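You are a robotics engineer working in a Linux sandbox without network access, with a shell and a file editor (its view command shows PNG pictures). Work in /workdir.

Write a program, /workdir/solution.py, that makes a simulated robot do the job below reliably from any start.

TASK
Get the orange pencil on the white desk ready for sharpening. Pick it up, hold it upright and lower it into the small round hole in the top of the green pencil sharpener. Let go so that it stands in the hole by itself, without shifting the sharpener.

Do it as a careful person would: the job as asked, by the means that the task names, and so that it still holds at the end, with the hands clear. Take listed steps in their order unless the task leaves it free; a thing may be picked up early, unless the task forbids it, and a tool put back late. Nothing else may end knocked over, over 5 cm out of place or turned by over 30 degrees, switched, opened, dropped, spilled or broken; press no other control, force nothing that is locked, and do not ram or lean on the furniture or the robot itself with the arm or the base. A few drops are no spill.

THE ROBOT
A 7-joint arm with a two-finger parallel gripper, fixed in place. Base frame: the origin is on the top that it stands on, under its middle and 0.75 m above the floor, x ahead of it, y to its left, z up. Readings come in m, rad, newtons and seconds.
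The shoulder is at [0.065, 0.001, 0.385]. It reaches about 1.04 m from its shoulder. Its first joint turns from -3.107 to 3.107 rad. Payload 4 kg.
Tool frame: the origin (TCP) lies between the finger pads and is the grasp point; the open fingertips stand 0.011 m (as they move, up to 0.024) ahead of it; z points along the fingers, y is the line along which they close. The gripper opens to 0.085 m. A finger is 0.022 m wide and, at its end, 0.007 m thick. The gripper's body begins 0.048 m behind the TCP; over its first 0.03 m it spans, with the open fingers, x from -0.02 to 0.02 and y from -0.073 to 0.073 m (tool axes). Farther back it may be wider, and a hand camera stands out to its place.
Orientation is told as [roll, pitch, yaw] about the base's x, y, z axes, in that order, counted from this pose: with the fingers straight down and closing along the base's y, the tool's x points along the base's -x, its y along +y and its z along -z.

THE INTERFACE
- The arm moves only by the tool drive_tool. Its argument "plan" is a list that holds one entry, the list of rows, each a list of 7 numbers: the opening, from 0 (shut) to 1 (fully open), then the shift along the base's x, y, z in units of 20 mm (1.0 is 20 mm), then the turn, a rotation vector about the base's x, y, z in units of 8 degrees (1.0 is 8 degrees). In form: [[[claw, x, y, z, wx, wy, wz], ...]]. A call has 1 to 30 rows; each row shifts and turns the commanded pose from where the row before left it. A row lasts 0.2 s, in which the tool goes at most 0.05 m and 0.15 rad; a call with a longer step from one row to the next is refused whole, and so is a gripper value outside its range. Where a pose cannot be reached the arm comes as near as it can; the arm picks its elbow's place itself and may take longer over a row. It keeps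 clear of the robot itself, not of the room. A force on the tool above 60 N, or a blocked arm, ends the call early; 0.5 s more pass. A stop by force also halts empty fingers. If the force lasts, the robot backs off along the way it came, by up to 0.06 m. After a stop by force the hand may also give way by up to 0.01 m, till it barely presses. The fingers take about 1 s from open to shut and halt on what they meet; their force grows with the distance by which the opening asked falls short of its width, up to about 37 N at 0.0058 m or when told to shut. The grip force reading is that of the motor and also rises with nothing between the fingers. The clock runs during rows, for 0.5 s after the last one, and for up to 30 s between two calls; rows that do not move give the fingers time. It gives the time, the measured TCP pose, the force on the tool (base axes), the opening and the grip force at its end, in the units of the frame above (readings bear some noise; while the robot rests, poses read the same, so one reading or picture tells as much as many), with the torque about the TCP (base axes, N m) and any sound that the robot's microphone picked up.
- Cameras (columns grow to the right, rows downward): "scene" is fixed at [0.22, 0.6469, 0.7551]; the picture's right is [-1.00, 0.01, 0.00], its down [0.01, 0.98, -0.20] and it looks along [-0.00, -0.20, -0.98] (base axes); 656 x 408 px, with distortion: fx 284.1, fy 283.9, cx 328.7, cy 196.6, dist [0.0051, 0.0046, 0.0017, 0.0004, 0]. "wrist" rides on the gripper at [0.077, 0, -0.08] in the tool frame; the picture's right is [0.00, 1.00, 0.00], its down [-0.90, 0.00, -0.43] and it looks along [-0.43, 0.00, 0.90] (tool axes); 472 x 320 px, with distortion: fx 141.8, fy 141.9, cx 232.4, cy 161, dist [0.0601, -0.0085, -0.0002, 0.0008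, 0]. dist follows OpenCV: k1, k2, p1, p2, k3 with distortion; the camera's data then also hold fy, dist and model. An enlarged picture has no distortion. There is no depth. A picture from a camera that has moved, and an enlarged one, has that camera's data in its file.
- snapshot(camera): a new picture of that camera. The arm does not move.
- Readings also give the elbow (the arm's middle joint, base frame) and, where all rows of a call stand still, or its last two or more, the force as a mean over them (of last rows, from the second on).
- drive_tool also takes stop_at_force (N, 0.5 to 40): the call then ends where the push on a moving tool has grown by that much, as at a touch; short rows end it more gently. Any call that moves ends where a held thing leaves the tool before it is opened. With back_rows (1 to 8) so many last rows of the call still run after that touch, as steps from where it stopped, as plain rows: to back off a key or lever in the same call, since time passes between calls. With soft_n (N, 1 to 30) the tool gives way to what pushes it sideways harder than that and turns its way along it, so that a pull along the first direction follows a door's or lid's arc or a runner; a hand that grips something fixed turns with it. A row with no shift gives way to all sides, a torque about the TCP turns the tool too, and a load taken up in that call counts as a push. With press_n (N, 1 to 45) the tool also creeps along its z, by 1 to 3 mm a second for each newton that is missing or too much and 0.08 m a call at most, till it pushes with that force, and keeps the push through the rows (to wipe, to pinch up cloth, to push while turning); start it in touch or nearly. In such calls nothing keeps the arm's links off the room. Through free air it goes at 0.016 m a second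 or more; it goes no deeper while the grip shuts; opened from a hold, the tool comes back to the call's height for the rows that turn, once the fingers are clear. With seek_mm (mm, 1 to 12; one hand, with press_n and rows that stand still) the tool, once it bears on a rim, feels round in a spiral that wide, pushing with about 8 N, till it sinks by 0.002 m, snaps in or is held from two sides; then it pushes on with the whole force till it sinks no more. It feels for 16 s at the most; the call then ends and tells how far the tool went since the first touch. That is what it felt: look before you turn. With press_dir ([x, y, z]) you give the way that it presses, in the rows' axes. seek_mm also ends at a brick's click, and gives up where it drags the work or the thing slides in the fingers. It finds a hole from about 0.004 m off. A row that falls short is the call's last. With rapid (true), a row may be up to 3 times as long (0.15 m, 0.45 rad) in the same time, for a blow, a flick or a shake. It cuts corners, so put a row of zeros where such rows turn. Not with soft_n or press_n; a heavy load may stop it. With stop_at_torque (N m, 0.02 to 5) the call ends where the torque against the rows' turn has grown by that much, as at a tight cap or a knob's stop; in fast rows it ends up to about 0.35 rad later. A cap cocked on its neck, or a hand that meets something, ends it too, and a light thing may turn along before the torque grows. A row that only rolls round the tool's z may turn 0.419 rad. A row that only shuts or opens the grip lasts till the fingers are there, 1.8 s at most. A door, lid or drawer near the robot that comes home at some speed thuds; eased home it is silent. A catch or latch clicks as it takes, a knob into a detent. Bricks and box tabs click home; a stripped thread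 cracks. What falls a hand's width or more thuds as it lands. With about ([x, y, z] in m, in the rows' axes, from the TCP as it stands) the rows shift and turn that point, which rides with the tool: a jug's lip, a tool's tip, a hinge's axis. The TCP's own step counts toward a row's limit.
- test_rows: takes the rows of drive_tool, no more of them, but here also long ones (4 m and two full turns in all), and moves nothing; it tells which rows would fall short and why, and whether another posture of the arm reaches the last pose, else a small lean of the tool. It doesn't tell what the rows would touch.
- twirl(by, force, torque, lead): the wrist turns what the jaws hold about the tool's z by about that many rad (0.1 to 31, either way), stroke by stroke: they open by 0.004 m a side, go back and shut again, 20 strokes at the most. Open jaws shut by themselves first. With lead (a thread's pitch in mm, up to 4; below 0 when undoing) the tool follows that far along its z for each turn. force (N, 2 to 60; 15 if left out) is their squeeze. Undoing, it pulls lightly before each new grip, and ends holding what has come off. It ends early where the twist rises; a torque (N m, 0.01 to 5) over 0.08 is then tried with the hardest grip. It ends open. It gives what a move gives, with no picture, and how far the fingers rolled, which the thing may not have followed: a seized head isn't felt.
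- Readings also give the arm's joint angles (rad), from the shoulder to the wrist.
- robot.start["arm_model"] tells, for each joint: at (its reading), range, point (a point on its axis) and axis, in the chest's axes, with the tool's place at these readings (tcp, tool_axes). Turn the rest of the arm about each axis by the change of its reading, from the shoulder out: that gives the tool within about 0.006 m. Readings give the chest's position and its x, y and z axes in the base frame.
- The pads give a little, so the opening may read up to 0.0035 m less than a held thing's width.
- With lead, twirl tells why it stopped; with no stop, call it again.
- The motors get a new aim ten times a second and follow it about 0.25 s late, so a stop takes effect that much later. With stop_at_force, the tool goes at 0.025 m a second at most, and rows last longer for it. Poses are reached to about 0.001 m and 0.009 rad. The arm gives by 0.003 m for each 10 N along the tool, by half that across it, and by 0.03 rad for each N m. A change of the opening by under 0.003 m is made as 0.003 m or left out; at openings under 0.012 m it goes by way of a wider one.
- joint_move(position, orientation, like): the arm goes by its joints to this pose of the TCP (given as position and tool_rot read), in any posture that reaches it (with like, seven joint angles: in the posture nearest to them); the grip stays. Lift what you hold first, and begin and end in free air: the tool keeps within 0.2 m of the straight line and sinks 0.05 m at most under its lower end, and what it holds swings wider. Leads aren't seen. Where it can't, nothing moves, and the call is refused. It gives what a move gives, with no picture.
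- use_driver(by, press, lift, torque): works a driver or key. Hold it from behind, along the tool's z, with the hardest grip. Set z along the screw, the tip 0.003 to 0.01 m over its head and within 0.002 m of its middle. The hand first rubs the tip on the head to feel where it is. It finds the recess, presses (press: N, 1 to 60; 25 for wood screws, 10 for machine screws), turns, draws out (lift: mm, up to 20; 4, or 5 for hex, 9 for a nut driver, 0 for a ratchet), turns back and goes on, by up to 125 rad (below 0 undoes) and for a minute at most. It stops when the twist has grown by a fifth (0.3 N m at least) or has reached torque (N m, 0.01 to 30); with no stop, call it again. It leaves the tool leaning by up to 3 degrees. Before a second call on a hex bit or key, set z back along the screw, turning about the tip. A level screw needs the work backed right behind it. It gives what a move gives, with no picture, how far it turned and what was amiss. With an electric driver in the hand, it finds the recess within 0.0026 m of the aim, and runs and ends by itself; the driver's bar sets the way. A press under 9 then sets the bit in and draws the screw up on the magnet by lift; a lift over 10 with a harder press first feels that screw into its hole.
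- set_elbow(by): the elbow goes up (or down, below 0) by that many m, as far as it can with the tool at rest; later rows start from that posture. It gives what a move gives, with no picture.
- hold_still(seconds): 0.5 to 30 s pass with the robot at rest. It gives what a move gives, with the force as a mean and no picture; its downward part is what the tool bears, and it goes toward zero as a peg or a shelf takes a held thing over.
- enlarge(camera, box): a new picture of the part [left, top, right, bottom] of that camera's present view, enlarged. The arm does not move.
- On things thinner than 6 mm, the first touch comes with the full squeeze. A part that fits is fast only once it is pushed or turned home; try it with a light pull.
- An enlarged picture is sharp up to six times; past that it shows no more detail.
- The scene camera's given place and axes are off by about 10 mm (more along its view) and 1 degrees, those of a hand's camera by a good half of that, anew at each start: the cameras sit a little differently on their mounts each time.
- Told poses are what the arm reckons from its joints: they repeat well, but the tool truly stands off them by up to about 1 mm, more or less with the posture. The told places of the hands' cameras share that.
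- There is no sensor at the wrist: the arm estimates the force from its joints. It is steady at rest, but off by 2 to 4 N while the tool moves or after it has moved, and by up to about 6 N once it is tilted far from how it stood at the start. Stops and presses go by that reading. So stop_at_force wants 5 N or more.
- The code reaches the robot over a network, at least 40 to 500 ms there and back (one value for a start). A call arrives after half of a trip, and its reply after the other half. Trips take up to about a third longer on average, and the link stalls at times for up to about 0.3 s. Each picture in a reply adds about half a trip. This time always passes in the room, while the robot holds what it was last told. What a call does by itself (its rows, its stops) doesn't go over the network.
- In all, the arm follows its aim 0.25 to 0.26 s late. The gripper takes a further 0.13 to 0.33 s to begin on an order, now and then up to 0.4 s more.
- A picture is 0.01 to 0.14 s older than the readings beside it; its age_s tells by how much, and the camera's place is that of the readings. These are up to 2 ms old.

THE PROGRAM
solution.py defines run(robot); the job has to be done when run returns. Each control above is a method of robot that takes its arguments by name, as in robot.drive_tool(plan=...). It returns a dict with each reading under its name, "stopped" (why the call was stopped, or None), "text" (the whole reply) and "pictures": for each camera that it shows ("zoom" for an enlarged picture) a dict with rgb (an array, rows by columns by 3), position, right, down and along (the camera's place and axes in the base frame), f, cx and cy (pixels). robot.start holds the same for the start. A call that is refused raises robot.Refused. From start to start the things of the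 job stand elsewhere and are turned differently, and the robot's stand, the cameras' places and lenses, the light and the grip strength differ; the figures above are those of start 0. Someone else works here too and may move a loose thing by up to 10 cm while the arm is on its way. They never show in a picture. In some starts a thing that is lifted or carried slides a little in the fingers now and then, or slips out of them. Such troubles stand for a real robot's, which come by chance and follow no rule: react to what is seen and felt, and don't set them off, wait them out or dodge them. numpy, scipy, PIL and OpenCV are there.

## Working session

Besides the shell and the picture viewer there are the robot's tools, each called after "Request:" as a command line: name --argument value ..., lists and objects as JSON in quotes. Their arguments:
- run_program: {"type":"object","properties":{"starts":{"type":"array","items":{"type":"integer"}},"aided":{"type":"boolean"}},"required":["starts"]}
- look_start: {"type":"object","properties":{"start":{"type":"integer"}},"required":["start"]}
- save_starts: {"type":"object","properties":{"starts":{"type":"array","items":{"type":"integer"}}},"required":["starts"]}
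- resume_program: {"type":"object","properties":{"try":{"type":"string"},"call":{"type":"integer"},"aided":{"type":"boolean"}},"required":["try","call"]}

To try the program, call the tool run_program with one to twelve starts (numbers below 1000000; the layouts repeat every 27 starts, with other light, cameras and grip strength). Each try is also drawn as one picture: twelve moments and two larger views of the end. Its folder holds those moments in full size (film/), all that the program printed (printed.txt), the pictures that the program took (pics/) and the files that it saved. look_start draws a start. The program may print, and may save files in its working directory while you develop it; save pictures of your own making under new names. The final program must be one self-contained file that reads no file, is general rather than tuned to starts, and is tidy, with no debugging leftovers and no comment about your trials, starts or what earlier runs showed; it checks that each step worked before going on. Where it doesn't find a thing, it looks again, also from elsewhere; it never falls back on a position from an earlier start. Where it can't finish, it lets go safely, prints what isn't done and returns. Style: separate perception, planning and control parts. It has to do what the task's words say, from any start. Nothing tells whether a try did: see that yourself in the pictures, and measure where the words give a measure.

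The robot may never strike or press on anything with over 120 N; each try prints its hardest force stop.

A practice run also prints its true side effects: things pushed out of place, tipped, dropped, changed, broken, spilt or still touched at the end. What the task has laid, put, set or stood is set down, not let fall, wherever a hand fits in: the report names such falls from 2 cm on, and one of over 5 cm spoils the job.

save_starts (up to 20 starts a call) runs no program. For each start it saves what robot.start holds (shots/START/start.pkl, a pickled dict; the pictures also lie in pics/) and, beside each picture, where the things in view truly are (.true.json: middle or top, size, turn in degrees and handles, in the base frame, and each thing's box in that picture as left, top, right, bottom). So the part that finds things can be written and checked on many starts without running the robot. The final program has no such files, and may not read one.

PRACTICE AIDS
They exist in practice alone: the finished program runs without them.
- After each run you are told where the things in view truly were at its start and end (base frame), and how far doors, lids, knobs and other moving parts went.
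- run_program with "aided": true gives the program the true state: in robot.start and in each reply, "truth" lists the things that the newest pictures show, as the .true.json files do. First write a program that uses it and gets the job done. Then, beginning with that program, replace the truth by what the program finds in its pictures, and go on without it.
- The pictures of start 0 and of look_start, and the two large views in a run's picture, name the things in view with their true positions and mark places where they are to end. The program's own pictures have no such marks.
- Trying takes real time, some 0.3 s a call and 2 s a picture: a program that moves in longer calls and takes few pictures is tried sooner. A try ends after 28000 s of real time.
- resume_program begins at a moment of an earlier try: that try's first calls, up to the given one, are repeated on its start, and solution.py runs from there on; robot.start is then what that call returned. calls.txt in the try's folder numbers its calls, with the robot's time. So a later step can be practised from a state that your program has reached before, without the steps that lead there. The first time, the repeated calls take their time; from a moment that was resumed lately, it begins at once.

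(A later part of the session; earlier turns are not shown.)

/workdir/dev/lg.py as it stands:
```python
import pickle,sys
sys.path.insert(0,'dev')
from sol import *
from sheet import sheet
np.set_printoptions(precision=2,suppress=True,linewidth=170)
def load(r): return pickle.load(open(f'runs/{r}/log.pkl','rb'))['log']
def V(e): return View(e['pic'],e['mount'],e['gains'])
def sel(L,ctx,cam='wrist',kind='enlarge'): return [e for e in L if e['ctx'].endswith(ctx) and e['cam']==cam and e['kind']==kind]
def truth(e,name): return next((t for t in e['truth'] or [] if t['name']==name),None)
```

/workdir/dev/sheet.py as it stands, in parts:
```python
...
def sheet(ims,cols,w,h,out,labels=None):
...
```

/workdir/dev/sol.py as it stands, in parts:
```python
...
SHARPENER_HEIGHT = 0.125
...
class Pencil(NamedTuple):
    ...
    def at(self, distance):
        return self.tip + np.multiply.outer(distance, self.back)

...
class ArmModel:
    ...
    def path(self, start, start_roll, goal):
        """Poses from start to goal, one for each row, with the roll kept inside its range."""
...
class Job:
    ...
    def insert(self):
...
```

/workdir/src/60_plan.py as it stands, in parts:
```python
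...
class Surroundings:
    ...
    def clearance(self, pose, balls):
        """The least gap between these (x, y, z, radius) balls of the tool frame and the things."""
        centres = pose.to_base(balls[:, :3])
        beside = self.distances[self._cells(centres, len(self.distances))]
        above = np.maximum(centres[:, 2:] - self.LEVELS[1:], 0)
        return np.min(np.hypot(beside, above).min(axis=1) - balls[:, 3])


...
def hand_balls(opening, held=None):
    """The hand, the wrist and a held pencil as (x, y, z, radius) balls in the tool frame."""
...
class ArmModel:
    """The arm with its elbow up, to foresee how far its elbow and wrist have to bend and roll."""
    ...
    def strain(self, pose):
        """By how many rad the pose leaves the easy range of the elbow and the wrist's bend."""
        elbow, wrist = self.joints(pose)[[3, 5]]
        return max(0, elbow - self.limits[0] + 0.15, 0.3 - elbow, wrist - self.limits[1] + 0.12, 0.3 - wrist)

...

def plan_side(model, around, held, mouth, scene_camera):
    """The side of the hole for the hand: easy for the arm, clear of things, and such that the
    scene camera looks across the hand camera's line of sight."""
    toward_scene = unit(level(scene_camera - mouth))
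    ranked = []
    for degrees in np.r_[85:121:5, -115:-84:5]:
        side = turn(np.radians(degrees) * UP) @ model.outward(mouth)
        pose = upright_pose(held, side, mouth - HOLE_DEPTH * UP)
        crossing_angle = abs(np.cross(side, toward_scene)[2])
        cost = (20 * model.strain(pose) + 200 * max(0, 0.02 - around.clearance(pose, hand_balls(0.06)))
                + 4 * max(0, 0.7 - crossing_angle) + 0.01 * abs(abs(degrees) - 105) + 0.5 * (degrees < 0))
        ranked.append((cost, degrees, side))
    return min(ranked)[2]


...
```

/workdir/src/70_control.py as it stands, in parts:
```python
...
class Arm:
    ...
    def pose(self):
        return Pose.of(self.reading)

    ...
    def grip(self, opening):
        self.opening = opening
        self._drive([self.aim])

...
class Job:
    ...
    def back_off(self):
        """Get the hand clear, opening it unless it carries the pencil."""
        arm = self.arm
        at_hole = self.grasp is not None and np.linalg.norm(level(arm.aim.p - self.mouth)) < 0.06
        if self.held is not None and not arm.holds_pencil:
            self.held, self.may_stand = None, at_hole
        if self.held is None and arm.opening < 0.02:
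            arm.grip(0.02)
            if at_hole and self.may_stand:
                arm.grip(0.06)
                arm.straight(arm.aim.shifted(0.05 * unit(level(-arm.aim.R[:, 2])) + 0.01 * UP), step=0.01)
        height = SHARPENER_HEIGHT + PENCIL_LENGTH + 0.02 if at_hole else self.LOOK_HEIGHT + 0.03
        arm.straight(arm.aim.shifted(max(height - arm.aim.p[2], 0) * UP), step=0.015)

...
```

View /workdir/runs/013_start31/film.png

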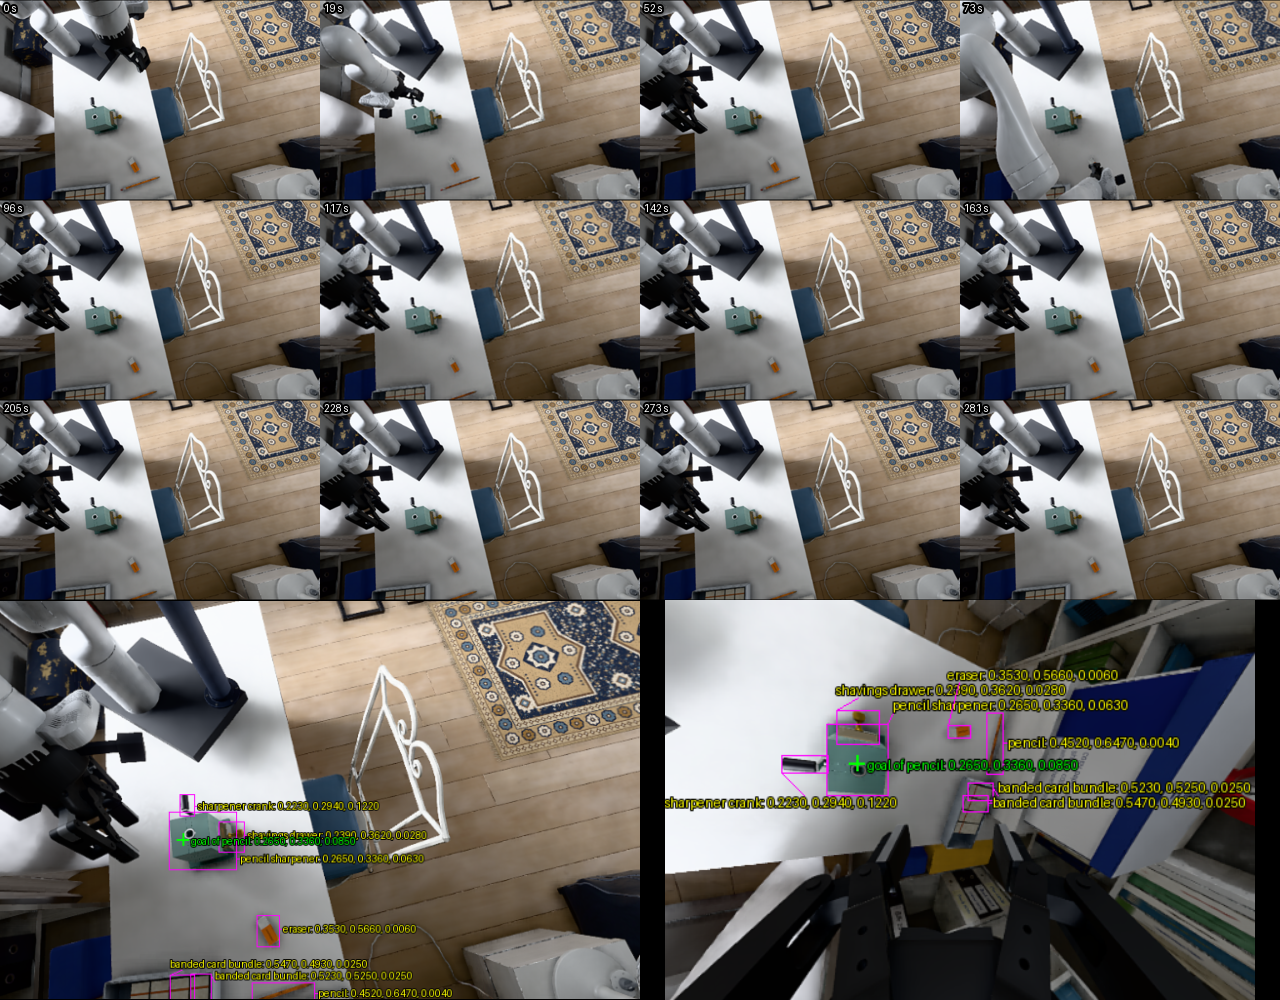

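```bash
cd /workdir && awk '/^\* pick held/{c++} c==1' runs/013_start60/printed.txt | cut -c1-210 | head -42; echo; grep -B5 -A2 "TROUBLE" runs/013_start54/printed.txt | cut -c1-200
```

```text
* pick held tip [76.6  1.2 21. ] mid [-9.3 -0.2 21.4] back [-999.9  -15.8    5. ] | base tip [391.3 595.7  29.7] mid [343.4 667.1  29.7] back [-557.6  830.1   -0.1] | tip-mouth [127.4 259.3 -95.4] TRUE [0.344, 
* check_by_scene True
* plan_side az-45 -101 scene az-45 95
  #101 ['line_up'] rows 9 t 104.6 p [347.3 571.9 136.7] F [-0.1, 0.2, 1.3] w 0.0075/30 q [0.48, 1.13, -0.58, 1.37, -0.37, 0.65, -1.52] model [1.38, 0.89, -1.13]  
  #102 ['line_up'] rows -1 t 107.3 p [347.1 572.1 136.1] F [-1.2, 0.2, 0.1] w 0.0075/30 q [0.76, 1.04, -0.02, 1.38, -1.01, 0.88, -1.12] model [1.38, 0.89, -1.12]  
  #103 ['line_up'] rows 8 t 109.5 p [345.5 495.6 210.8] F [-0.2, 1.7, 1.4] w 0.0073/30 q [0.28, 1.21, -0.35, 1.53, -1.17, 1.2, -0.33] model [1.54, 1.45, -0.25]  
  #104 ['line_up'] rows -1 t 111.2 p [346.  496.1 210.3] F [-1.1, 0.9, 0.3] w 0.0073/30 q [0.49, 1.16, 0.01, 1.54, -1.39, 1.46, -0.26] model [1.54, 1.45, -0.26]  
  #105 ['line_up'] rows 8 t 113.4 p [276.5 318.6 232.1] F [-1.8, 0.4, 2.3] w 0.0073/29 q [0.23, 1.18, 0.09, 1.94, -1.16, 1.66, 0.03] model [1.95, 1.58, -0.0]  
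* check_by_wrist [0.2 0.3 0.6]
* check_by_scene True
* confirm_mouth mouth [264.1 336.6 125.7] scene True [-0.1  1.7  0.4 -0.7 -1.4 -1.4] TRUE [0.265, 0.336, 0.085]
* TROUBLE in ['insert', 'line_up', 'measure_hold'] the pencil's point does not show
A step failed: the pencil's point does not show.
  #112 ['back_off'] rows 7 t 116.6 p [276.2 318.3 317.2] F [-0.2, 0.5, 1.8] w 0.0073/30 q [0.22, 0.96, 0.09, 2.02, -1.15, 1.71, -0.1] model [2.02, 1.64, -0.13]  
  #113 ['lay_down'] rows 10 t 119.5 p [293.1 357.7 305.1] F [-1.0, 0.9, 1.5] w 0.0073/30 q [0.35, 0.71, 0.08, 1.97, -1.15, 1.4, 0.33] model [1.97, 1.35, 0.31]  
  #114 ['lay_down'] rows 9 t 122.0 p [308.7 392.6 295. ] F [-1.2, 1.1, 1.7] w 0.0073/30 q [0.53, 0.56, 0.06, 1.87, -0.99, 1.12, 0.72] model [1.87, 1.09, 0.7]  
  #115 ['lay_down'] rows 9 t 124.4 p [324.  426.5 285.1] F [-0.9, -0.8, -0.1] w 0.0073/30 q [0.72, 0.53, -0.01, 1.69, -0.6, 0.95, 1.1] model [1.69, 0.95, 1.09]  
  #116 ['lay_down'] rows 9 t 126.8 p [338.6 460.9 274.2] F [-0.3, -0.2, -0.5] w 0.0073/30 q [0.94, 0.62, -0.03, 1.43, -0.12, 1.05, 1.47] model [1.42, 1.05, 1.47]  
  #117 ['lay_down'] rows 9 t 129.2 p [375.6 467.2  75.1] F [0.0, 0.4, -0.7] w 0.0073/30 q [0.97, 0.99, -0.01, 1.41, 0.02, 0.74, 1.62] model [1.41, 0.74, 1.62]  
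  #118 ['lay_down'] rows 18 t 133.5 p [375.3 466.8  27.4] F [-0.8, 0.2, -0.2] w 0.0073/30 q [0.97, 1.07, -0.01, 1.41, 0.02, 0.66, 1.62] model [1.4, 0.66, 1.62]  
  #119 ['back_off'] rows 1 t 134.7 p [375.3 466.8  27.4] F [-0.5, -0.3, -1.6] w 0.0200/0 q [0.97, 1.07, -0.01, 1.41, 0.02, 0.66, 1.61] model [1.4, 0.66, 1.61]  
  #120 ['back_off'] rows 8 t 136.9 p [375.9 466.8 130.8] F [0.2, -0.6, -0.5] w 0.0200/0 q [0.97, 0.89, -0.01, 1.4, 0.02, 0.84, 1.62] model [1.39, 0.85, 1.61]  
* lay_down 
  #121 ['survey'] rows 9 t 139.3 p [233.8 403.8 369.9] F [-0.9, 0.1, 0.8] w 0.0200/0 q [1.21, 0.07, -0.0, 2.02, 0.14, 0.59, 1.3] model [2.02, 0.59, 1.27]  
  #124 ['survey'] rows 4 t 141.1 p [313.2 420.  397.3] F [-0.1, -0.7, 0.2] w 0.0200/0 q [1.04, 0.15, 0.02, 1.83, -0.03, 0.69, 1.61] model [1.82, 0.69, 1.57]  
  #127 ['survey'] rows 4 t 142.9 p [337.3 343.7 370.7] F [0.4, 0.5, 0.3] w 0.0200/0 q [0.86, 0.07, 0.04, 2.02, -0.18, 0.59, 1.92] model [2.02, 0.59, 1.88]  
  #130 ['survey'] rows 4 t 145.0 p [257.7 327.8 343.7] F [1.1, -0.5, 0.4] w 0.0200/0 q [0.96, -0.02, -0.05, 2.23, -0.03, 0.47, 1.61] model [2.22, 0.47, 1.56]  
  #133 ['survey'] rows 3 t 146.7 p [285.  374.2 370. ] F [-0.5, -1.9, 0.4] w 0.0200/0 q [0.96, 0.06, -0.06, 2.04, -0.01, 0.58, 1.59] model [2.03, 0.58, 1.57]  
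* check_by_wrist [-0.   0.4 -0.1]
* check_by_scene True
* find_pencil tip [306.8 509.4   3.7] mid [380.7 465.4   3.7] back [ 859.3 -511.5    0. ]TRUE [0.385, 0.463, 0.004] yaw 149.0 tilt 108 z [-0.001, 0.009]
* plan_grasp st 0.070 lean 15 w 0.028 off 0.000 gap 0.0245
  #144 ['approach'] rows 8 t 153.8 p [362.8 474.8 126.6] F [-0.5, -0.7, -0.5] w 0.0200/0 q [0.82, 0.93, -0.07, 1.37, -0.26, 0.9, 1.9] model [1.37, 0.91, 1.94]  
  #145 ['approach'] rows 1 t 155.0 p [362.9 475.  127. ] F [-0.8, -0.1, -0.9] w 0.0400/0 q [0.82, 0.93, -0.07, 1.37, -0.26, 0.9, 1.9] model [1.37, 0.91, 1.94]  
  #148 ['approach'] rows 1 t 156.7 p [362.8 475.  127. ] F [-0.7, -0.1, -1.0] w 0.0281/0 q [0.82, 0.93, -0.07, 1.37, -0.26, 0.9, 1.9] model [1.37, 0.91, 1.94]  
  #149 ['approach'] rows 4 t 158.1 p [362.3 474.9  87.4] F [-0.3, 0.3, 0.0] w 0.0281/0 q [0.81, 1.0, -0.09, 1.38, -0.25, 0.82, 1.92] model [1.37, 0.84, 1.97]  
  #150 ['approach'] rows 10 t 160.8 p [362.6 475.2  42. ] F [-0.2, 0.0, 0.2] w 0.0281/0 q [0.81, 1.08, -0.1, 1.37, -0.25, 0.75, 1.93] model [1.37, 0.77, 2.01]  
* lies_between_fingers True
* approach tip [306.8 509.4   3.7] mid [380.6 465.3   3.7] back [ 858.5 -512.8    0. ]TRUE [0.385, 0.463, 0.004] yaw 149.0 tilt 108 z [-0.001, 0.009]
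  #153 ['pick'] rows 5 t 162.8 p [362.7 475.6  30.3] F [0.2, 0.7, -0.1] w 0.0281/0 q [0.81, 1.11, -0.1, 1.36, -0.25, 0.73, 1.94] model [1.36, 0.76, 2.02]  
  #154 ['pick'] rows 4 t 164.2 p [363.5 476.3  26.7] F [0.4, -1.4, -1.4] w 0.0281/0 q [0.81, 1.11, -0.1, 1.36, -0.25, 0.73, 1.94] model [1.35, 0.75, 2.02]  
  #155 ['pick'] rows 1 t 165.8 p [363.4 476.2  26.8] F [0.1, -1.2, -0.6] w 0.0075/30 q [0.81, 1.11, -0.1, 1.36, -0.25, 0.73, 1.94] model [1.35, 0.75, 2.02]  

  #93 ['line_up'] rows 2 t 111.4 p [207.4 306.6 262.3] F [-1.1, -3.0, 1.4] w 0.0076/42 q [1.88, 0.8, -0.04, 2.04, 0.94, 1.39, 0.28] model [2.02, 1.37, 0.3]  
* fit_pencil traces [127, 128]
* measure_hold held tip [107.9   3.9  68.5] mid [28.1  1.3 36.6] back [-928.1  -30.4 -371.1] | base tip [230.1 301.5 136.6] mid [230.3 301.5 222.6] back [   2.2   -1.  1000. ] | tip-mouth [ 0.2 -0.  1
  #97 ['insert'] rows 9 t 115.5 p [206.8 306.8 246.9] F [0.4, -2.4, 1.0] w 0.0076/42 q [1.88, 0.84, -0.04, 2.03, 0.94, 1.37, 0.25] model [2.02, 1.35, 0.27]  
  #98 ['insert'] rows 8 t 118.0 p [205.8 306.7 236.6] F [0.2, -2.7, 0.7] w 0.0076/42 q [1.88, 0.87, -0.04, 2.03, 0.94, 1.35, 0.23] model [2.01, 1.34, 0.25] stopped in row 8: the force on the tool chan
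* TROUBLE in ['insert'] stopped in row 8: the force on the tool changed by as much as was asked; the commanded pose now lies on the row's line, as far along as the tool got
A step failed: stopped in row 8: the force on the tool changed by as much as was asked; the commanded pose now lies on the row's line, as far along as the tool got.
  #99 ['back_off'] rows 7 t 120.4 p [206.2 306.7 317.1] F [-1.2, -1.6, -2.1] w 0.0076/41 q [1.85, 0.67, -0.09, 2.02, 0.92, 1.5, 0.38] model [2.01, 1.46, 0.41]  
```

View /workdir/runs/013_start60/film.png

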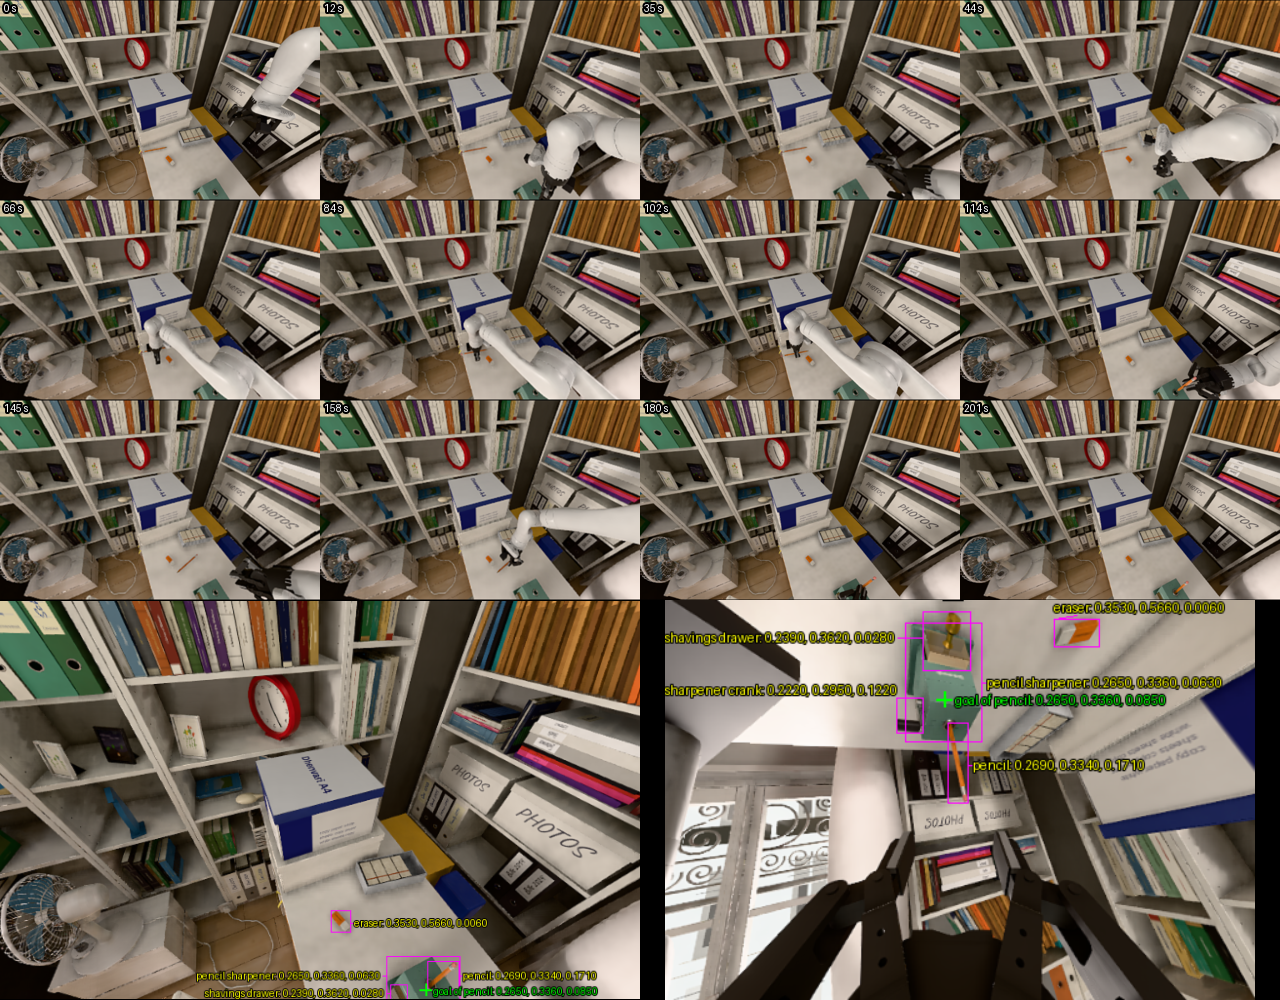

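```bash
cd /workdir && python3 - <<'E'
import sys; sys.path.insert(0,'dev')
from lg import *
L=load('013_start60')
last=None; ims=[];lab=[]
for i,e in enumerate(L):
    t=truth(e,'sharpener crank'); p=truth(e,'pencil')
    if t and t['now']!=last: print(i,e['n'],e['ctx'],t['now']); last=t['now']
    if 'line_up' in e['ctx'] and e['cam']=='wrist' and e['n']<115 or 'pick/trace_point' in e['ctx'] and e['n']<100:
        print('  ',i,e['n'],e['ctx'],e['kind'],p and (p['centre'],p['foot_top_z'],p['tilt']), t and t['now']); ims.append(e['pic']['rgb']); lab.append(str(i))
sheet(ims,3,520,352,'dev/o.png',lab)
E
grep "^  #" runs/013_start60/printed.txt | sed -n 1,20p | cut -c1-150
```

```text
0 1 find_sharpener/find_ring 0.0
   38 96 pick/trace_point snapshot ([0.345, 0.668, 0.004], [-0.002, 0.009], 54) None
   39 97 pick/trace_point enlarge ([0.345, 0.668, 0.004], [-0.002, 0.009], 54) None
   42 106 insert/line_up/confirm_mouth/check_by_wrist/find_ring snapshot ([0.265, 0.335, 0.241], [0.155, 0.327], 91) 0.0
   43 107 insert/line_up/confirm_mouth/check_by_wrist/find_ring enlarge ([0.265, 0.335, 0.241], [0.155, 0.327], 91) 0.0
   46 110 insert/line_up/measure_hold/trace_point snapshot ([0.265, 0.335, 0.241], [0.155, 0.327], 91) 0.0
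   47 111 insert/line_up/measure_hold/trace_point enlarge ([0.265, 0.335, 0.241], [0.155, 0.327], 91) 0.0
84 185 stands_in_hole 2.4
  #3 ['calibrate'] rows 6 t 2.3 p [289.6 319.9 361.4] F [0.2, -0.8, -0.6] w 0.0853/0 q [0.85, 0.26, -0.12, 1.72, 0.04, 1.18, 1.57] model [1.71, 1.17, 
  #6 ['calibrate'] rows 7 t 4.7 p [320.1 341.9 213.3] F [-0.8, -1.0, -0.3] w 0.0853/0 q [0.75, 0.55, -0.25, 1.84, 0.18, 0.79, 2.24] model [1.84, 0.78,
  #9 ['calibrate'] rows 6 t 7.2 p [322.3 337.2 217.4] F [-2.0, -0.3, -1.3] w 0.0853/0 q [0.87, 0.64, -0.07, 1.62, 0.07, 1.09, 1.81] model [1.62, 1.09,
  #10 ['calibrate'] rows 6 t 9.0 p [323.7 333.8 222. ] F [-1.0, -0.5, -1.4] w 0.0853/0 q [0.96, 0.77, 0.07, 1.41, 0.0, 1.37, 1.35] model [1.4, 1.38, 1
  #13 ['calibrate'] rows 9 t 11.8 p [268.  320.4 216.6] F [1.0, 0.1, -1.2] w 0.0853/0 q [1.22, 0.56, 0.33, 1.82, -0.18, 0.99, 0.44] model [1.8, 0.98, 
  #14 ['calibrate'] rows -1 t 13.5 p [268.8 320.2 216.9] F [0.2, -0.9, 0.0] w 0.0853/0 q [1.0, 0.55, 0.0, 1.81, 0.01, 0.98, 0.25] model [1.8, 0.98, 0.
  #15 ['calibrate'] rows 8 t 15.7 p [219.9 309.7 213.3] F [-0.9, -0.8, -0.5] w 0.0853/0 q [1.25, 0.39, 0.2, 2.11, -0.13, 0.65, -0.55] model [2.1, 0.65
  #18 ['calibrate'] rows 9 t 18.5 p [143.3 301.9 223. ] F [1.0, -0.6, -0.5] w 0.0853/0 q [1.22, 0.31, -0.1, 2.2, 0.05, 0.64, 0.07] model [2.19, 0.64, 
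  #21 ['calibrate'] rows 6 t 20.9 p [304.  222.3 223.3] F [1.0, -0.2, -0.9] w 0.0853/0 q [0.84, 0.33, 0.13, 2.15, -0.07, 0.65, 0.2] model [2.15, 0.65,
  #24 ['calibrate'] rows 7 t 23.3 p [272.8 312.7 304.6] F [-1.1, -1.5, -0.6] w 0.0853/0 q [0.94, 0.38, -0.05, 1.74, 0.03, 1.17, 0.49] model [1.74, 1.1
  #27 ['survey'] rows 8 t 26.1 p [251.5 362.3 340. ] F [-0.3, -0.7, 0.3] w 0.0853/0 q [0.92, 0.2, -0.2, 1.89, 0.07, 0.88, 0.87] model [1.88, 0.88, 0.9
  #28 ['survey'] rows 7 t 28.1 p [233.6 405.  370.1] F [-1.1, -0.1, -1.2] w 0.0853/0 q [0.94, 0.09, -0.3, 2.02, 0.21, 0.59, 1.23] model [2.02, 0.59, 1
  #29 ['survey'] rows -1 t 29.6 p [234.6 405.6 370. ] F [-1.1, -0.8, 0.3] w 0.0853/0 q [1.21, 0.08, -0.01, 2.02, 0.15, 0.59, 1.28] model [2.01, 0.59, 
  #32 ['survey'] rows 4 t 31.5 p [314.1 421.  396.3] F [-0.1, -0.4, -0.8] w 0.0853/0 q [1.03, 0.16, 0.01, 1.83, -0.02, 0.69, 1.6] model [1.82, 0.69, 1
  #35 ['survey'] rows 4 t 33.3 p [338.5 343.5 370.4] F [-0.5, -0.3, 0.8] w 0.0853/0 q [0.84, 0.08, 0.03, 2.02, -0.18, 0.59, 1.92] model [2.02, 0.59, 1
  #38 ['survey'] rows 4 t 35.0 p [258.7 327.7 343.9] F [-1.3, -1.1, 0.1] w 0.0853/0 q [0.95, -0.02, -0.07, 2.22, -0.03, 0.47, 1.62] model [2.22, 0.47,
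  #41 ['survey'] rows 3 t 36.6 p [286.5 374.2 369.8] F [-0.6, -0.6, 0.1] w 0.0853/0 q [0.95, 0.07, -0.07, 2.03, -0.01, 0.58, 1.6] model [2.03, 0.58, 1
  #52 ['approach'] rows 9 t 43.8 p [302.6 453.9 298.8] F [-0.9, 0.2, 0.7] w 0.0853/0 q [1.21, 0.38, 0.16, 1.82, -0.09, 0.61, 0.67] model [1.8, 0.61, 0
  #53 ['approach'] rows 8 t 46.0 p [317.2 523.3 236.6] F [-1.0, -1.0, -0.2] w 0.0853/0 q [1.35, 0.67, 0.37, 1.54, -0.32, 0.76, -0.06] model [1.52, 0.7
  #54 ['approach'] rows -1 t 47.9 p [318.3 523.  236.3] F [-0.7, -0.2, -1.0] w 0.0853/0 q [1.12, 0.66, -0.01, 1.52, 0.04, 0.74, -0.34] model [1.51, 0.
```

View /workdir/dev/o.png

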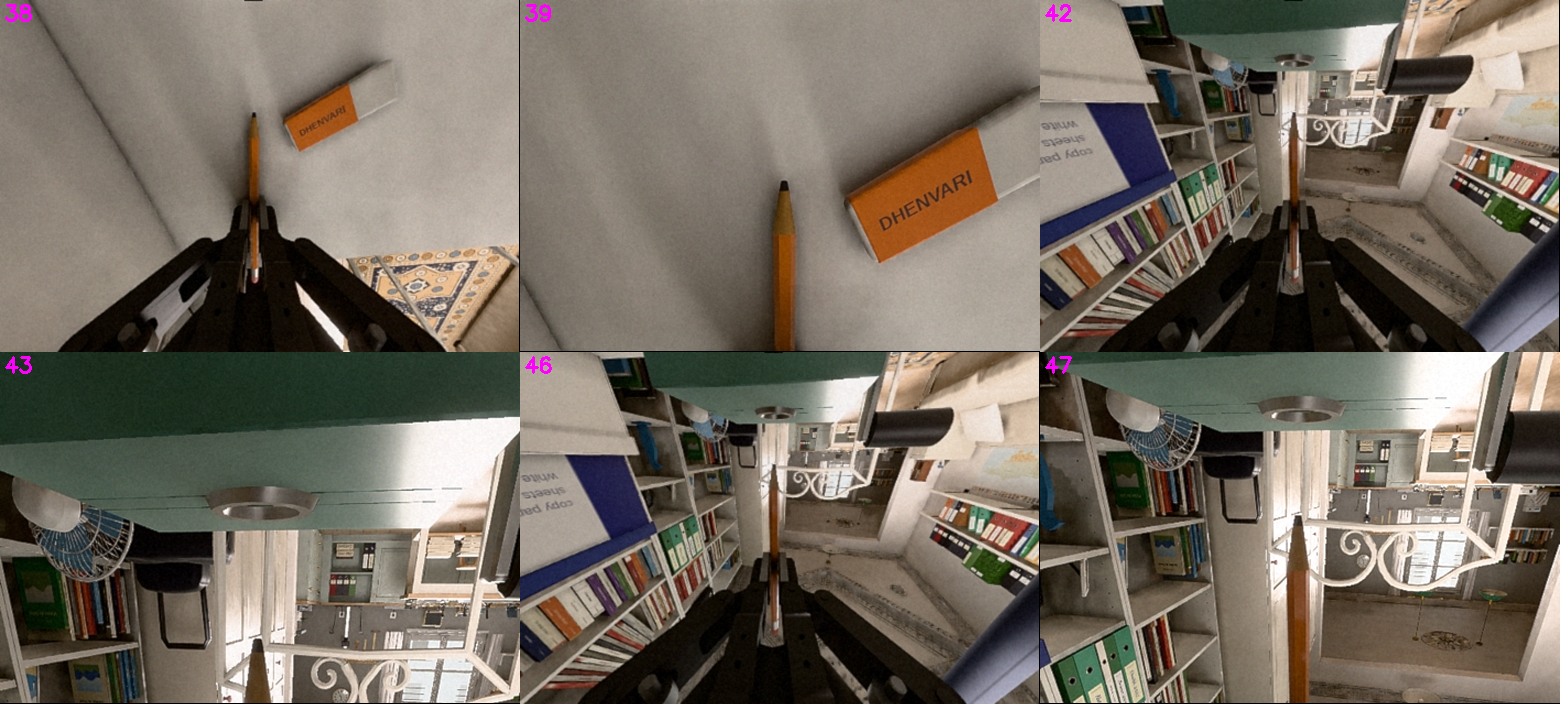

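```bash
cd /workdir && grep "^  #" runs/013_start60/printed.txt | tail -22 | cut -c1-165;  python3 - <<'E'
import sys; sys.path.insert(0,'dev')
from lg import *
L=load('013_start60')
ims=[];lab=[]
for i,e in enumerate(L):
    if i>=70:
        t=truth(e,'sharpener crank'); print(i,e['n'],e['cam'],e['kind'],e['ctx'][-40:],t and t['now'])
        if e['kind']=='snapshot' and i>=74: ims.append(e['pic']['rgb']); lab.append(str(i))
sheet(ims[-6:],3,520,352,'dev/o.png',lab[-6:])
E
ls runs/013_start60/film
```

```text
  #145 ['approach'] rows 1 t 155.0 p [362.9 475.  127. ] F [-0.8, -0.1, -0.9] w 0.0400/0 q [0.82, 0.93, -0.07, 1.37, -0.26, 0.9, 1.9] model [1.37, 0.91, 1.94]  
  #148 ['approach'] rows 1 t 156.7 p [362.8 475.  127. ] F [-0.7, -0.1, -1.0] w 0.0281/0 q [0.82, 0.93, -0.07, 1.37, -0.26, 0.9, 1.9] model [1.37, 0.91, 1.94]  
  #149 ['approach'] rows 4 t 158.1 p [362.3 474.9  87.4] F [-0.3, 0.3, 0.0] w 0.0281/0 q [0.81, 1.0, -0.09, 1.38, -0.25, 0.82, 1.92] model [1.37, 0.84, 1.97]  
  #150 ['approach'] rows 10 t 160.8 p [362.6 475.2  42. ] F [-0.2, 0.0, 0.2] w 0.0281/0 q [0.81, 1.08, -0.1, 1.37, -0.25, 0.75, 1.93] model [1.37, 0.77, 2.01]  
  #153 ['pick'] rows 5 t 162.8 p [362.7 475.6  30.3] F [0.2, 0.7, -0.1] w 0.0281/0 q [0.81, 1.11, -0.1, 1.36, -0.25, 0.73, 1.94] model [1.36, 0.76, 2.02]  
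  #154 ['pick'] rows 4 t 164.2 p [363.5 476.3  26.7] F [0.4, -1.4, -1.4] w 0.0281/0 q [0.81, 1.11, -0.1, 1.36, -0.25, 0.73, 1.94] model [1.35, 0.75, 2.02]  
  #155 ['pick'] rows 1 t 165.8 p [363.4 476.2  26.8] F [0.1, -1.2, -0.6] w 0.0075/30 q [0.81, 1.11, -0.1, 1.36, -0.25, 0.73, 1.94] model [1.35, 0.75, 2.02]  
  #158 ['pick'] rows 5 t 167.9 p [363.6 476.1  56.1] F [-0.2, -0.6, -0.7] w 0.0075/30 q [0.81, 1.06, -0.09, 1.37, -0.26, 0.78, 1.94] model [1.36, 0.8, 1.99]  
  #161 ['line_up'] rows 9 t 170.7 p [354.5 475.4 133.2] F [-0.5, -0.2, -0.8] w 0.0075/30 q [1.56, 0.92, 0.48, 1.6, 0.19, 0.61, 1.58] model [1.58, 0.76, 1.15]  
  #162 ['line_up'] rows -1 t 173.2 p [355.3 475.6 132.3] F [0.0, -0.7, -1.0] w 0.0075/30 q [1.26, 0.89, -0.01, 1.58, 0.75, 0.75, 1.15] model [1.57, 0.76, 1.16]  
  #163 ['line_up'] rows 8 t 175.4 p [347.  475.3 199.8] F [0.6, 0.4, -0.8] w 0.0075/30 q [1.73, 1.08, 0.33, 1.49, 0.91, 1.14, 0.54] model [1.46, 1.34, 0.43]  
  #164 ['line_up'] rows -1 t 177.1 p [347.3 474.8 200. ] F [0.4, -1.8, -0.3] w 0.0075/30 q [1.54, 1.06, 0.01, 1.48, 1.13, 1.32, 0.41] model [1.46, 1.34, 0.42]  
  #165 ['line_up'] rows 8 t 179.3 p [241.8 342.7 218.6] F [-0.4, -0.4, -0.2] w 0.0075/30 q [1.78, 1.02, -0.05, 1.87, 1.03, 1.46, 0.18] model [1.86, 1.44, 0.21]  
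  #173 ['line_up'] rows 5 t 182.4 p [243.3 342.8 198. ] F [0.5, -1.5, 0.5] w 0.0075/30 q [1.78, 1.07, -0.04, 1.86, 1.04, 1.45, 0.16] model [1.84, 1.42, 0.19]  
  #177 ['insert'] rows 9 t 185.4 p [243.9 342.  183.8] F [0.1, -1.0, -0.4] w 0.0075/30 q [1.78, 1.1, -0.04, 1.84, 1.04, 1.43, 0.14] model [1.83, 1.41, 0.17]  
  #178 ['insert'] rows 9 t 187.8 p [244.9 341.9 167.9] F [-0.4, -1.6, 1.2] w 0.0075/29 q [1.77, 1.13, -0.04, 1.84, 1.05, 1.41, 0.12] model [1.83, 1.38, 0.15]  
  #179 ['insert'] rows 11 t 190.6 p [243.9 342.2 149.8] F [0.5, -1.5, 0.4] w 0.0075/30 q [1.78, 1.18, -0.04, 1.81, 1.06, 1.4, 0.1] model [1.8, 1.38, 0.13]  
  #180 ['back_off'] rows 1 t 191.9 p [243.9 342.1 149.8] F [0.5, -1.5, 0.4] w 0.0200/0 q [1.78, 1.18, -0.04, 1.81, 1.06, 1.4, 0.1] model [1.8, 1.38, 0.13]  
  #181 ['back_off'] rows 1 t 193.5 p [243.9 342.1 149.7] F [0.5, -1.5, 0.5] w 0.0601/0 q [1.78, 1.18, -0.04, 1.81, 1.06, 1.4, 0.1] model [1.8, 1.38, 0.13]  
  #182 ['back_off'] rows 7 t 195.6 p [195.  354.7 160. ] F [0.5, 0.0, 0.0] w 0.0601/0 q [1.85, 1.17, -0.09, 1.74, 0.97, 1.49, 0.14] model [1.72, 1.44, 0.19]  
  #183 ['back_off'] rows 12 t 198.7 p [195.4 355.2 316.6] F [1.0, -1.4, 0.4] w 0.0603/0 q [1.82, 0.82, -0.12, 1.81, 0.95, 1.67, 0.36] model [1.8, 1.61, 0.41]  
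  #184 ['stands_in_hole'] rows 6 t 200.6 p [142.2 360.5 332.4] F [0.1, -0.7, -0.8] w 0.0601/0 q [1.7, 0.55, -0.28, 1.77, 0.76, 1.52, 0.31] model [1.76, 1.44, 0.41]  
70 156 wrist snapshot pick/trace_point None
71 157 wrist enlarge pick/trace_point None
72 159 scene snapshot insert/check_by_scene/find_ring None
73 160 scene enlarge insert/check_by_scene/find_ring None
74 166 wrist snapshot p/confirm_mouth/check_by_wrist/find_ring 0.0
75 167 wrist enlarge p/confirm_mouth/check_by_wrist/find_ring 0.0
76 168 scene snapshot p/confirm_mouth/check_by_scene/find_ring 0.0
77 169 scene enlarge p/confirm_mouth/check_by_scene/find_ring 0.0
78 170 wrist snapshot insert/line_up/measure_hold/trace_point 0.0
79 171 wrist enlarge insert/line_up/measure_hold/trace_point 0.0
80 172 scene enlarge insert/line_up/measure_hold 0.0
81 174 wrist snapshot insert/line_up/measure_hold/trace_point 0.0
82 175 wrist enlarge insert/line_up/measure_hold/trace_point 0.0
83 176 scene enlarge insert/line_up/measure_hold 0.0
84 185 wrist snapshot stands_in_hole 2.4
85 186 wrist enlarge stands_in_hole 2.4
00_0s.png
01_12s.png
02_35s.png
03_44s.png
04_66s.png
05_84s.png
06_102s.png
07_114s.png
08_145s.png
09_158s.png
10_180s.png
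11_201s.png
```

View /workdir/dev/o.png

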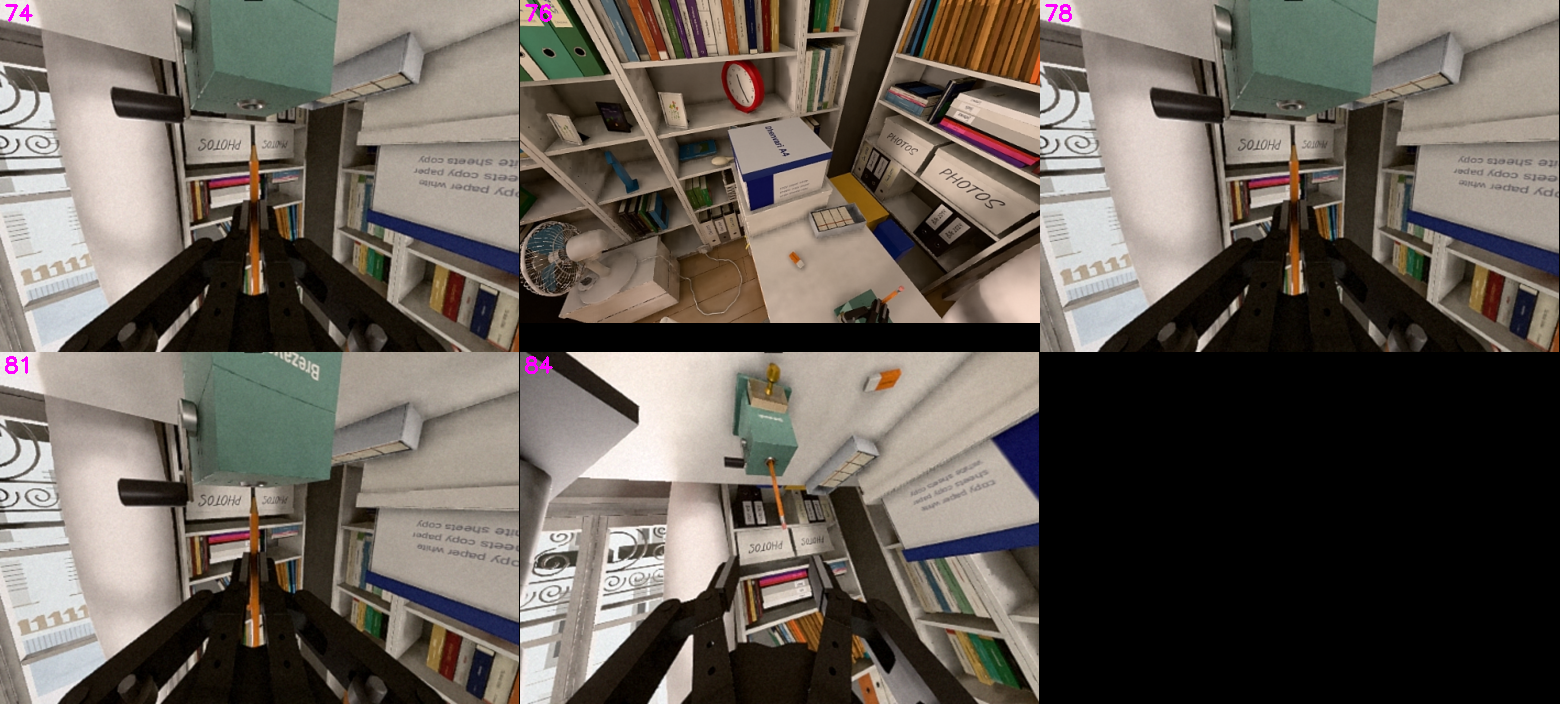

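```bash
cd /workdir && python3 - <<'E'
p='src/70_control.py'; s=open(p).read()
old="""                arm.grip(0.06)
"""
new="""                arm.grip(release_opening(arm.aim))
"""
assert old in s; s=s.replace(old,new); open(p,'w').write(s)
p='src/60_plan.py'; s=open(p).read()
old='''def plan_side(model, around, held, mouth, scene_camera):'''
new='''def release_opening(pose):
    """An opening that frees the pencil however it leans in the hole, and no wider, as the crank
    stands close by."""
    return float(np.clip(0.02 + 0.4 * (pose.p[2] - SHARPENER_HEIGHT), 0.028, 0.06))


def plan_side(model, around, held, mouth, scene_camera):'''
assert old in s; s=s.replace(old,new)
old='''        cost = (20 * model.strain(pose) + 200 * max(0, 0.02 - around.clearance(pose, hand_balls(0.06)))
'''
new='''        gap = around.clearance(pose, hand_balls(release_opening(pose)))
        cost = (20 * model.strain(pose) + 200 * max(0, 0.02 - gap)
'''
assert old in s; s=s.replace(old,new); open(p,'w').write(s)
E
./build.sh
cat dev/p2.py | head -50; cat > dev/s1.py <<'E'
import sys,glob,json; sys.path.insert(0,'dev')
from lg import *
D=pickle.load(open('runs/013_start31/log.pkl','rb')); model=ArmModel(D['start'])
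P0=np.vstack(D['points'][2:4]); H0=np.array([.265,.336,.125])
U=np.array([1,1,0])/2**.5; Vv=np.array([-1,1,0])/2**.5
def layouts():
    out=[]
    for s in range(27):
        T={}
        for f in glob.glob(f'shots/{s}/pics/*.true.json'):
            d=json.load(open(f)); d=d if isinstance(d,list) else d.get('things',d.get('truth'))
            for t in d: T[t['name']]=t
        out.append(T)
    return out
def box_dist(p,c,half,yaw):
    a=np.radians(yaw); R=np.array([[np.cos(a),np.sin(a)],[-np.sin(a),np.cos(a)]]); q=np.abs((p[...,:2]-c[:2])@R.T)-half
    return np.linalg.norm(np.maximum(q,0),axis=-1)
def free(pen,H):
    p=pen.at(np.linspace(0,.172,40))
    d=[box_dist(p,H+(.376+.2)*U+.06*Vv,[.2,.185],45),box_dist(p,H+.305*U-.13*Vv,[.05,.11],-143),box_dist(p,H+.224*U+.1*Vv,[.03,.012],-115),box_dist(p,H,[.05,.07],45)]
    return np.min(d)
if __name__=='__main__':
    Ls=layouts(); print([ (s,list(T)[:0]) for s,T in enumerate(Ls) if 'pencil' not in T or 'sharpener hole' not in T])
    for s,T in enumerate(Ls):
        if 'pencil' in T and 'sharpener hole' in T:
            H=np.array(T['sharpener hole']['top']); c=np.array(T['pencil']['centre']); print(s,round((c-H)@U,3),round((c-H)@Vv,3),T['pencil']['yaw']-45)
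E
python3 dev/s1.py
```

```text
from p1 import *
n=0
for r,e,v,G in cases():
    t=find_point(v,G,.035); n+=1
    d=None if t is None else 1000*(t-G.tip)@Pose(*e['pose']).R
    if d is None or np.linalg.norm(d)>3: print(r,e['n'],d)
print(n)
# lying pencils seen from low down
for f in sorted(glob.glob('runs/0*_start*/log.pkl')):
    r=f.split('/')[1]
    if r<'006': continue
    for e in load(r):
        if e['kind']=='enlarge' and e['ctx'].endswith('lies_between_fingers/trace_point') and truth(e,'pencil'):
            t=truth(e,'pencil'); a=np.radians(t['yaw']); b=-np.array([np.cos(a),np.sin(a),0]); c=np.array(t['centre']); c[2]=.0037; T=Pencil(c-.086*b,b)
            p=find_point(V(e),T,.035)
            if p is None or np.linalg.norm(p-T.tip)>.004: print('lying',r,e['n'],None if p is None else 1000*(p-T.tip),V(e).shows(T.tip))
[]
0 0.317 0.135 -63.0
1 0.16 0.017 -185.0
2 0.124 -0.084 -89.0
3 0.267 0.019 -175.0
4 0.303 0.113 93.0
5 0.31 0.146 70.0
6 0.325 0.171 -100.0
7 0.182 -0.062 -64.0
8 0.283 0.198 -34.0
9 0.286 0.153 95.0
10 0.318 0.141 91.0
11 0.32 0.161 109.0
12 0.279 0.033 -161.0
13 0.186 -0.062 -111.0
14 0.165 -0.062 -129.0
15 0.28 0.184 -90.0
16 0.294 0.116 -93.0
17 0.152 -0.053 132.0
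18 0.264 0.201 -157.0
19 0.158 -0.058 109.0
20 0.274 0.026 -173.0
21 0.314 0.103 82.0
22 0.268 0.168 17.0
23 0.265 0.009 -180.0
24 0.297 0.102 -74.0
25 0.312 0.145 -73.0
26 0.158 -0.068 -127.0
```

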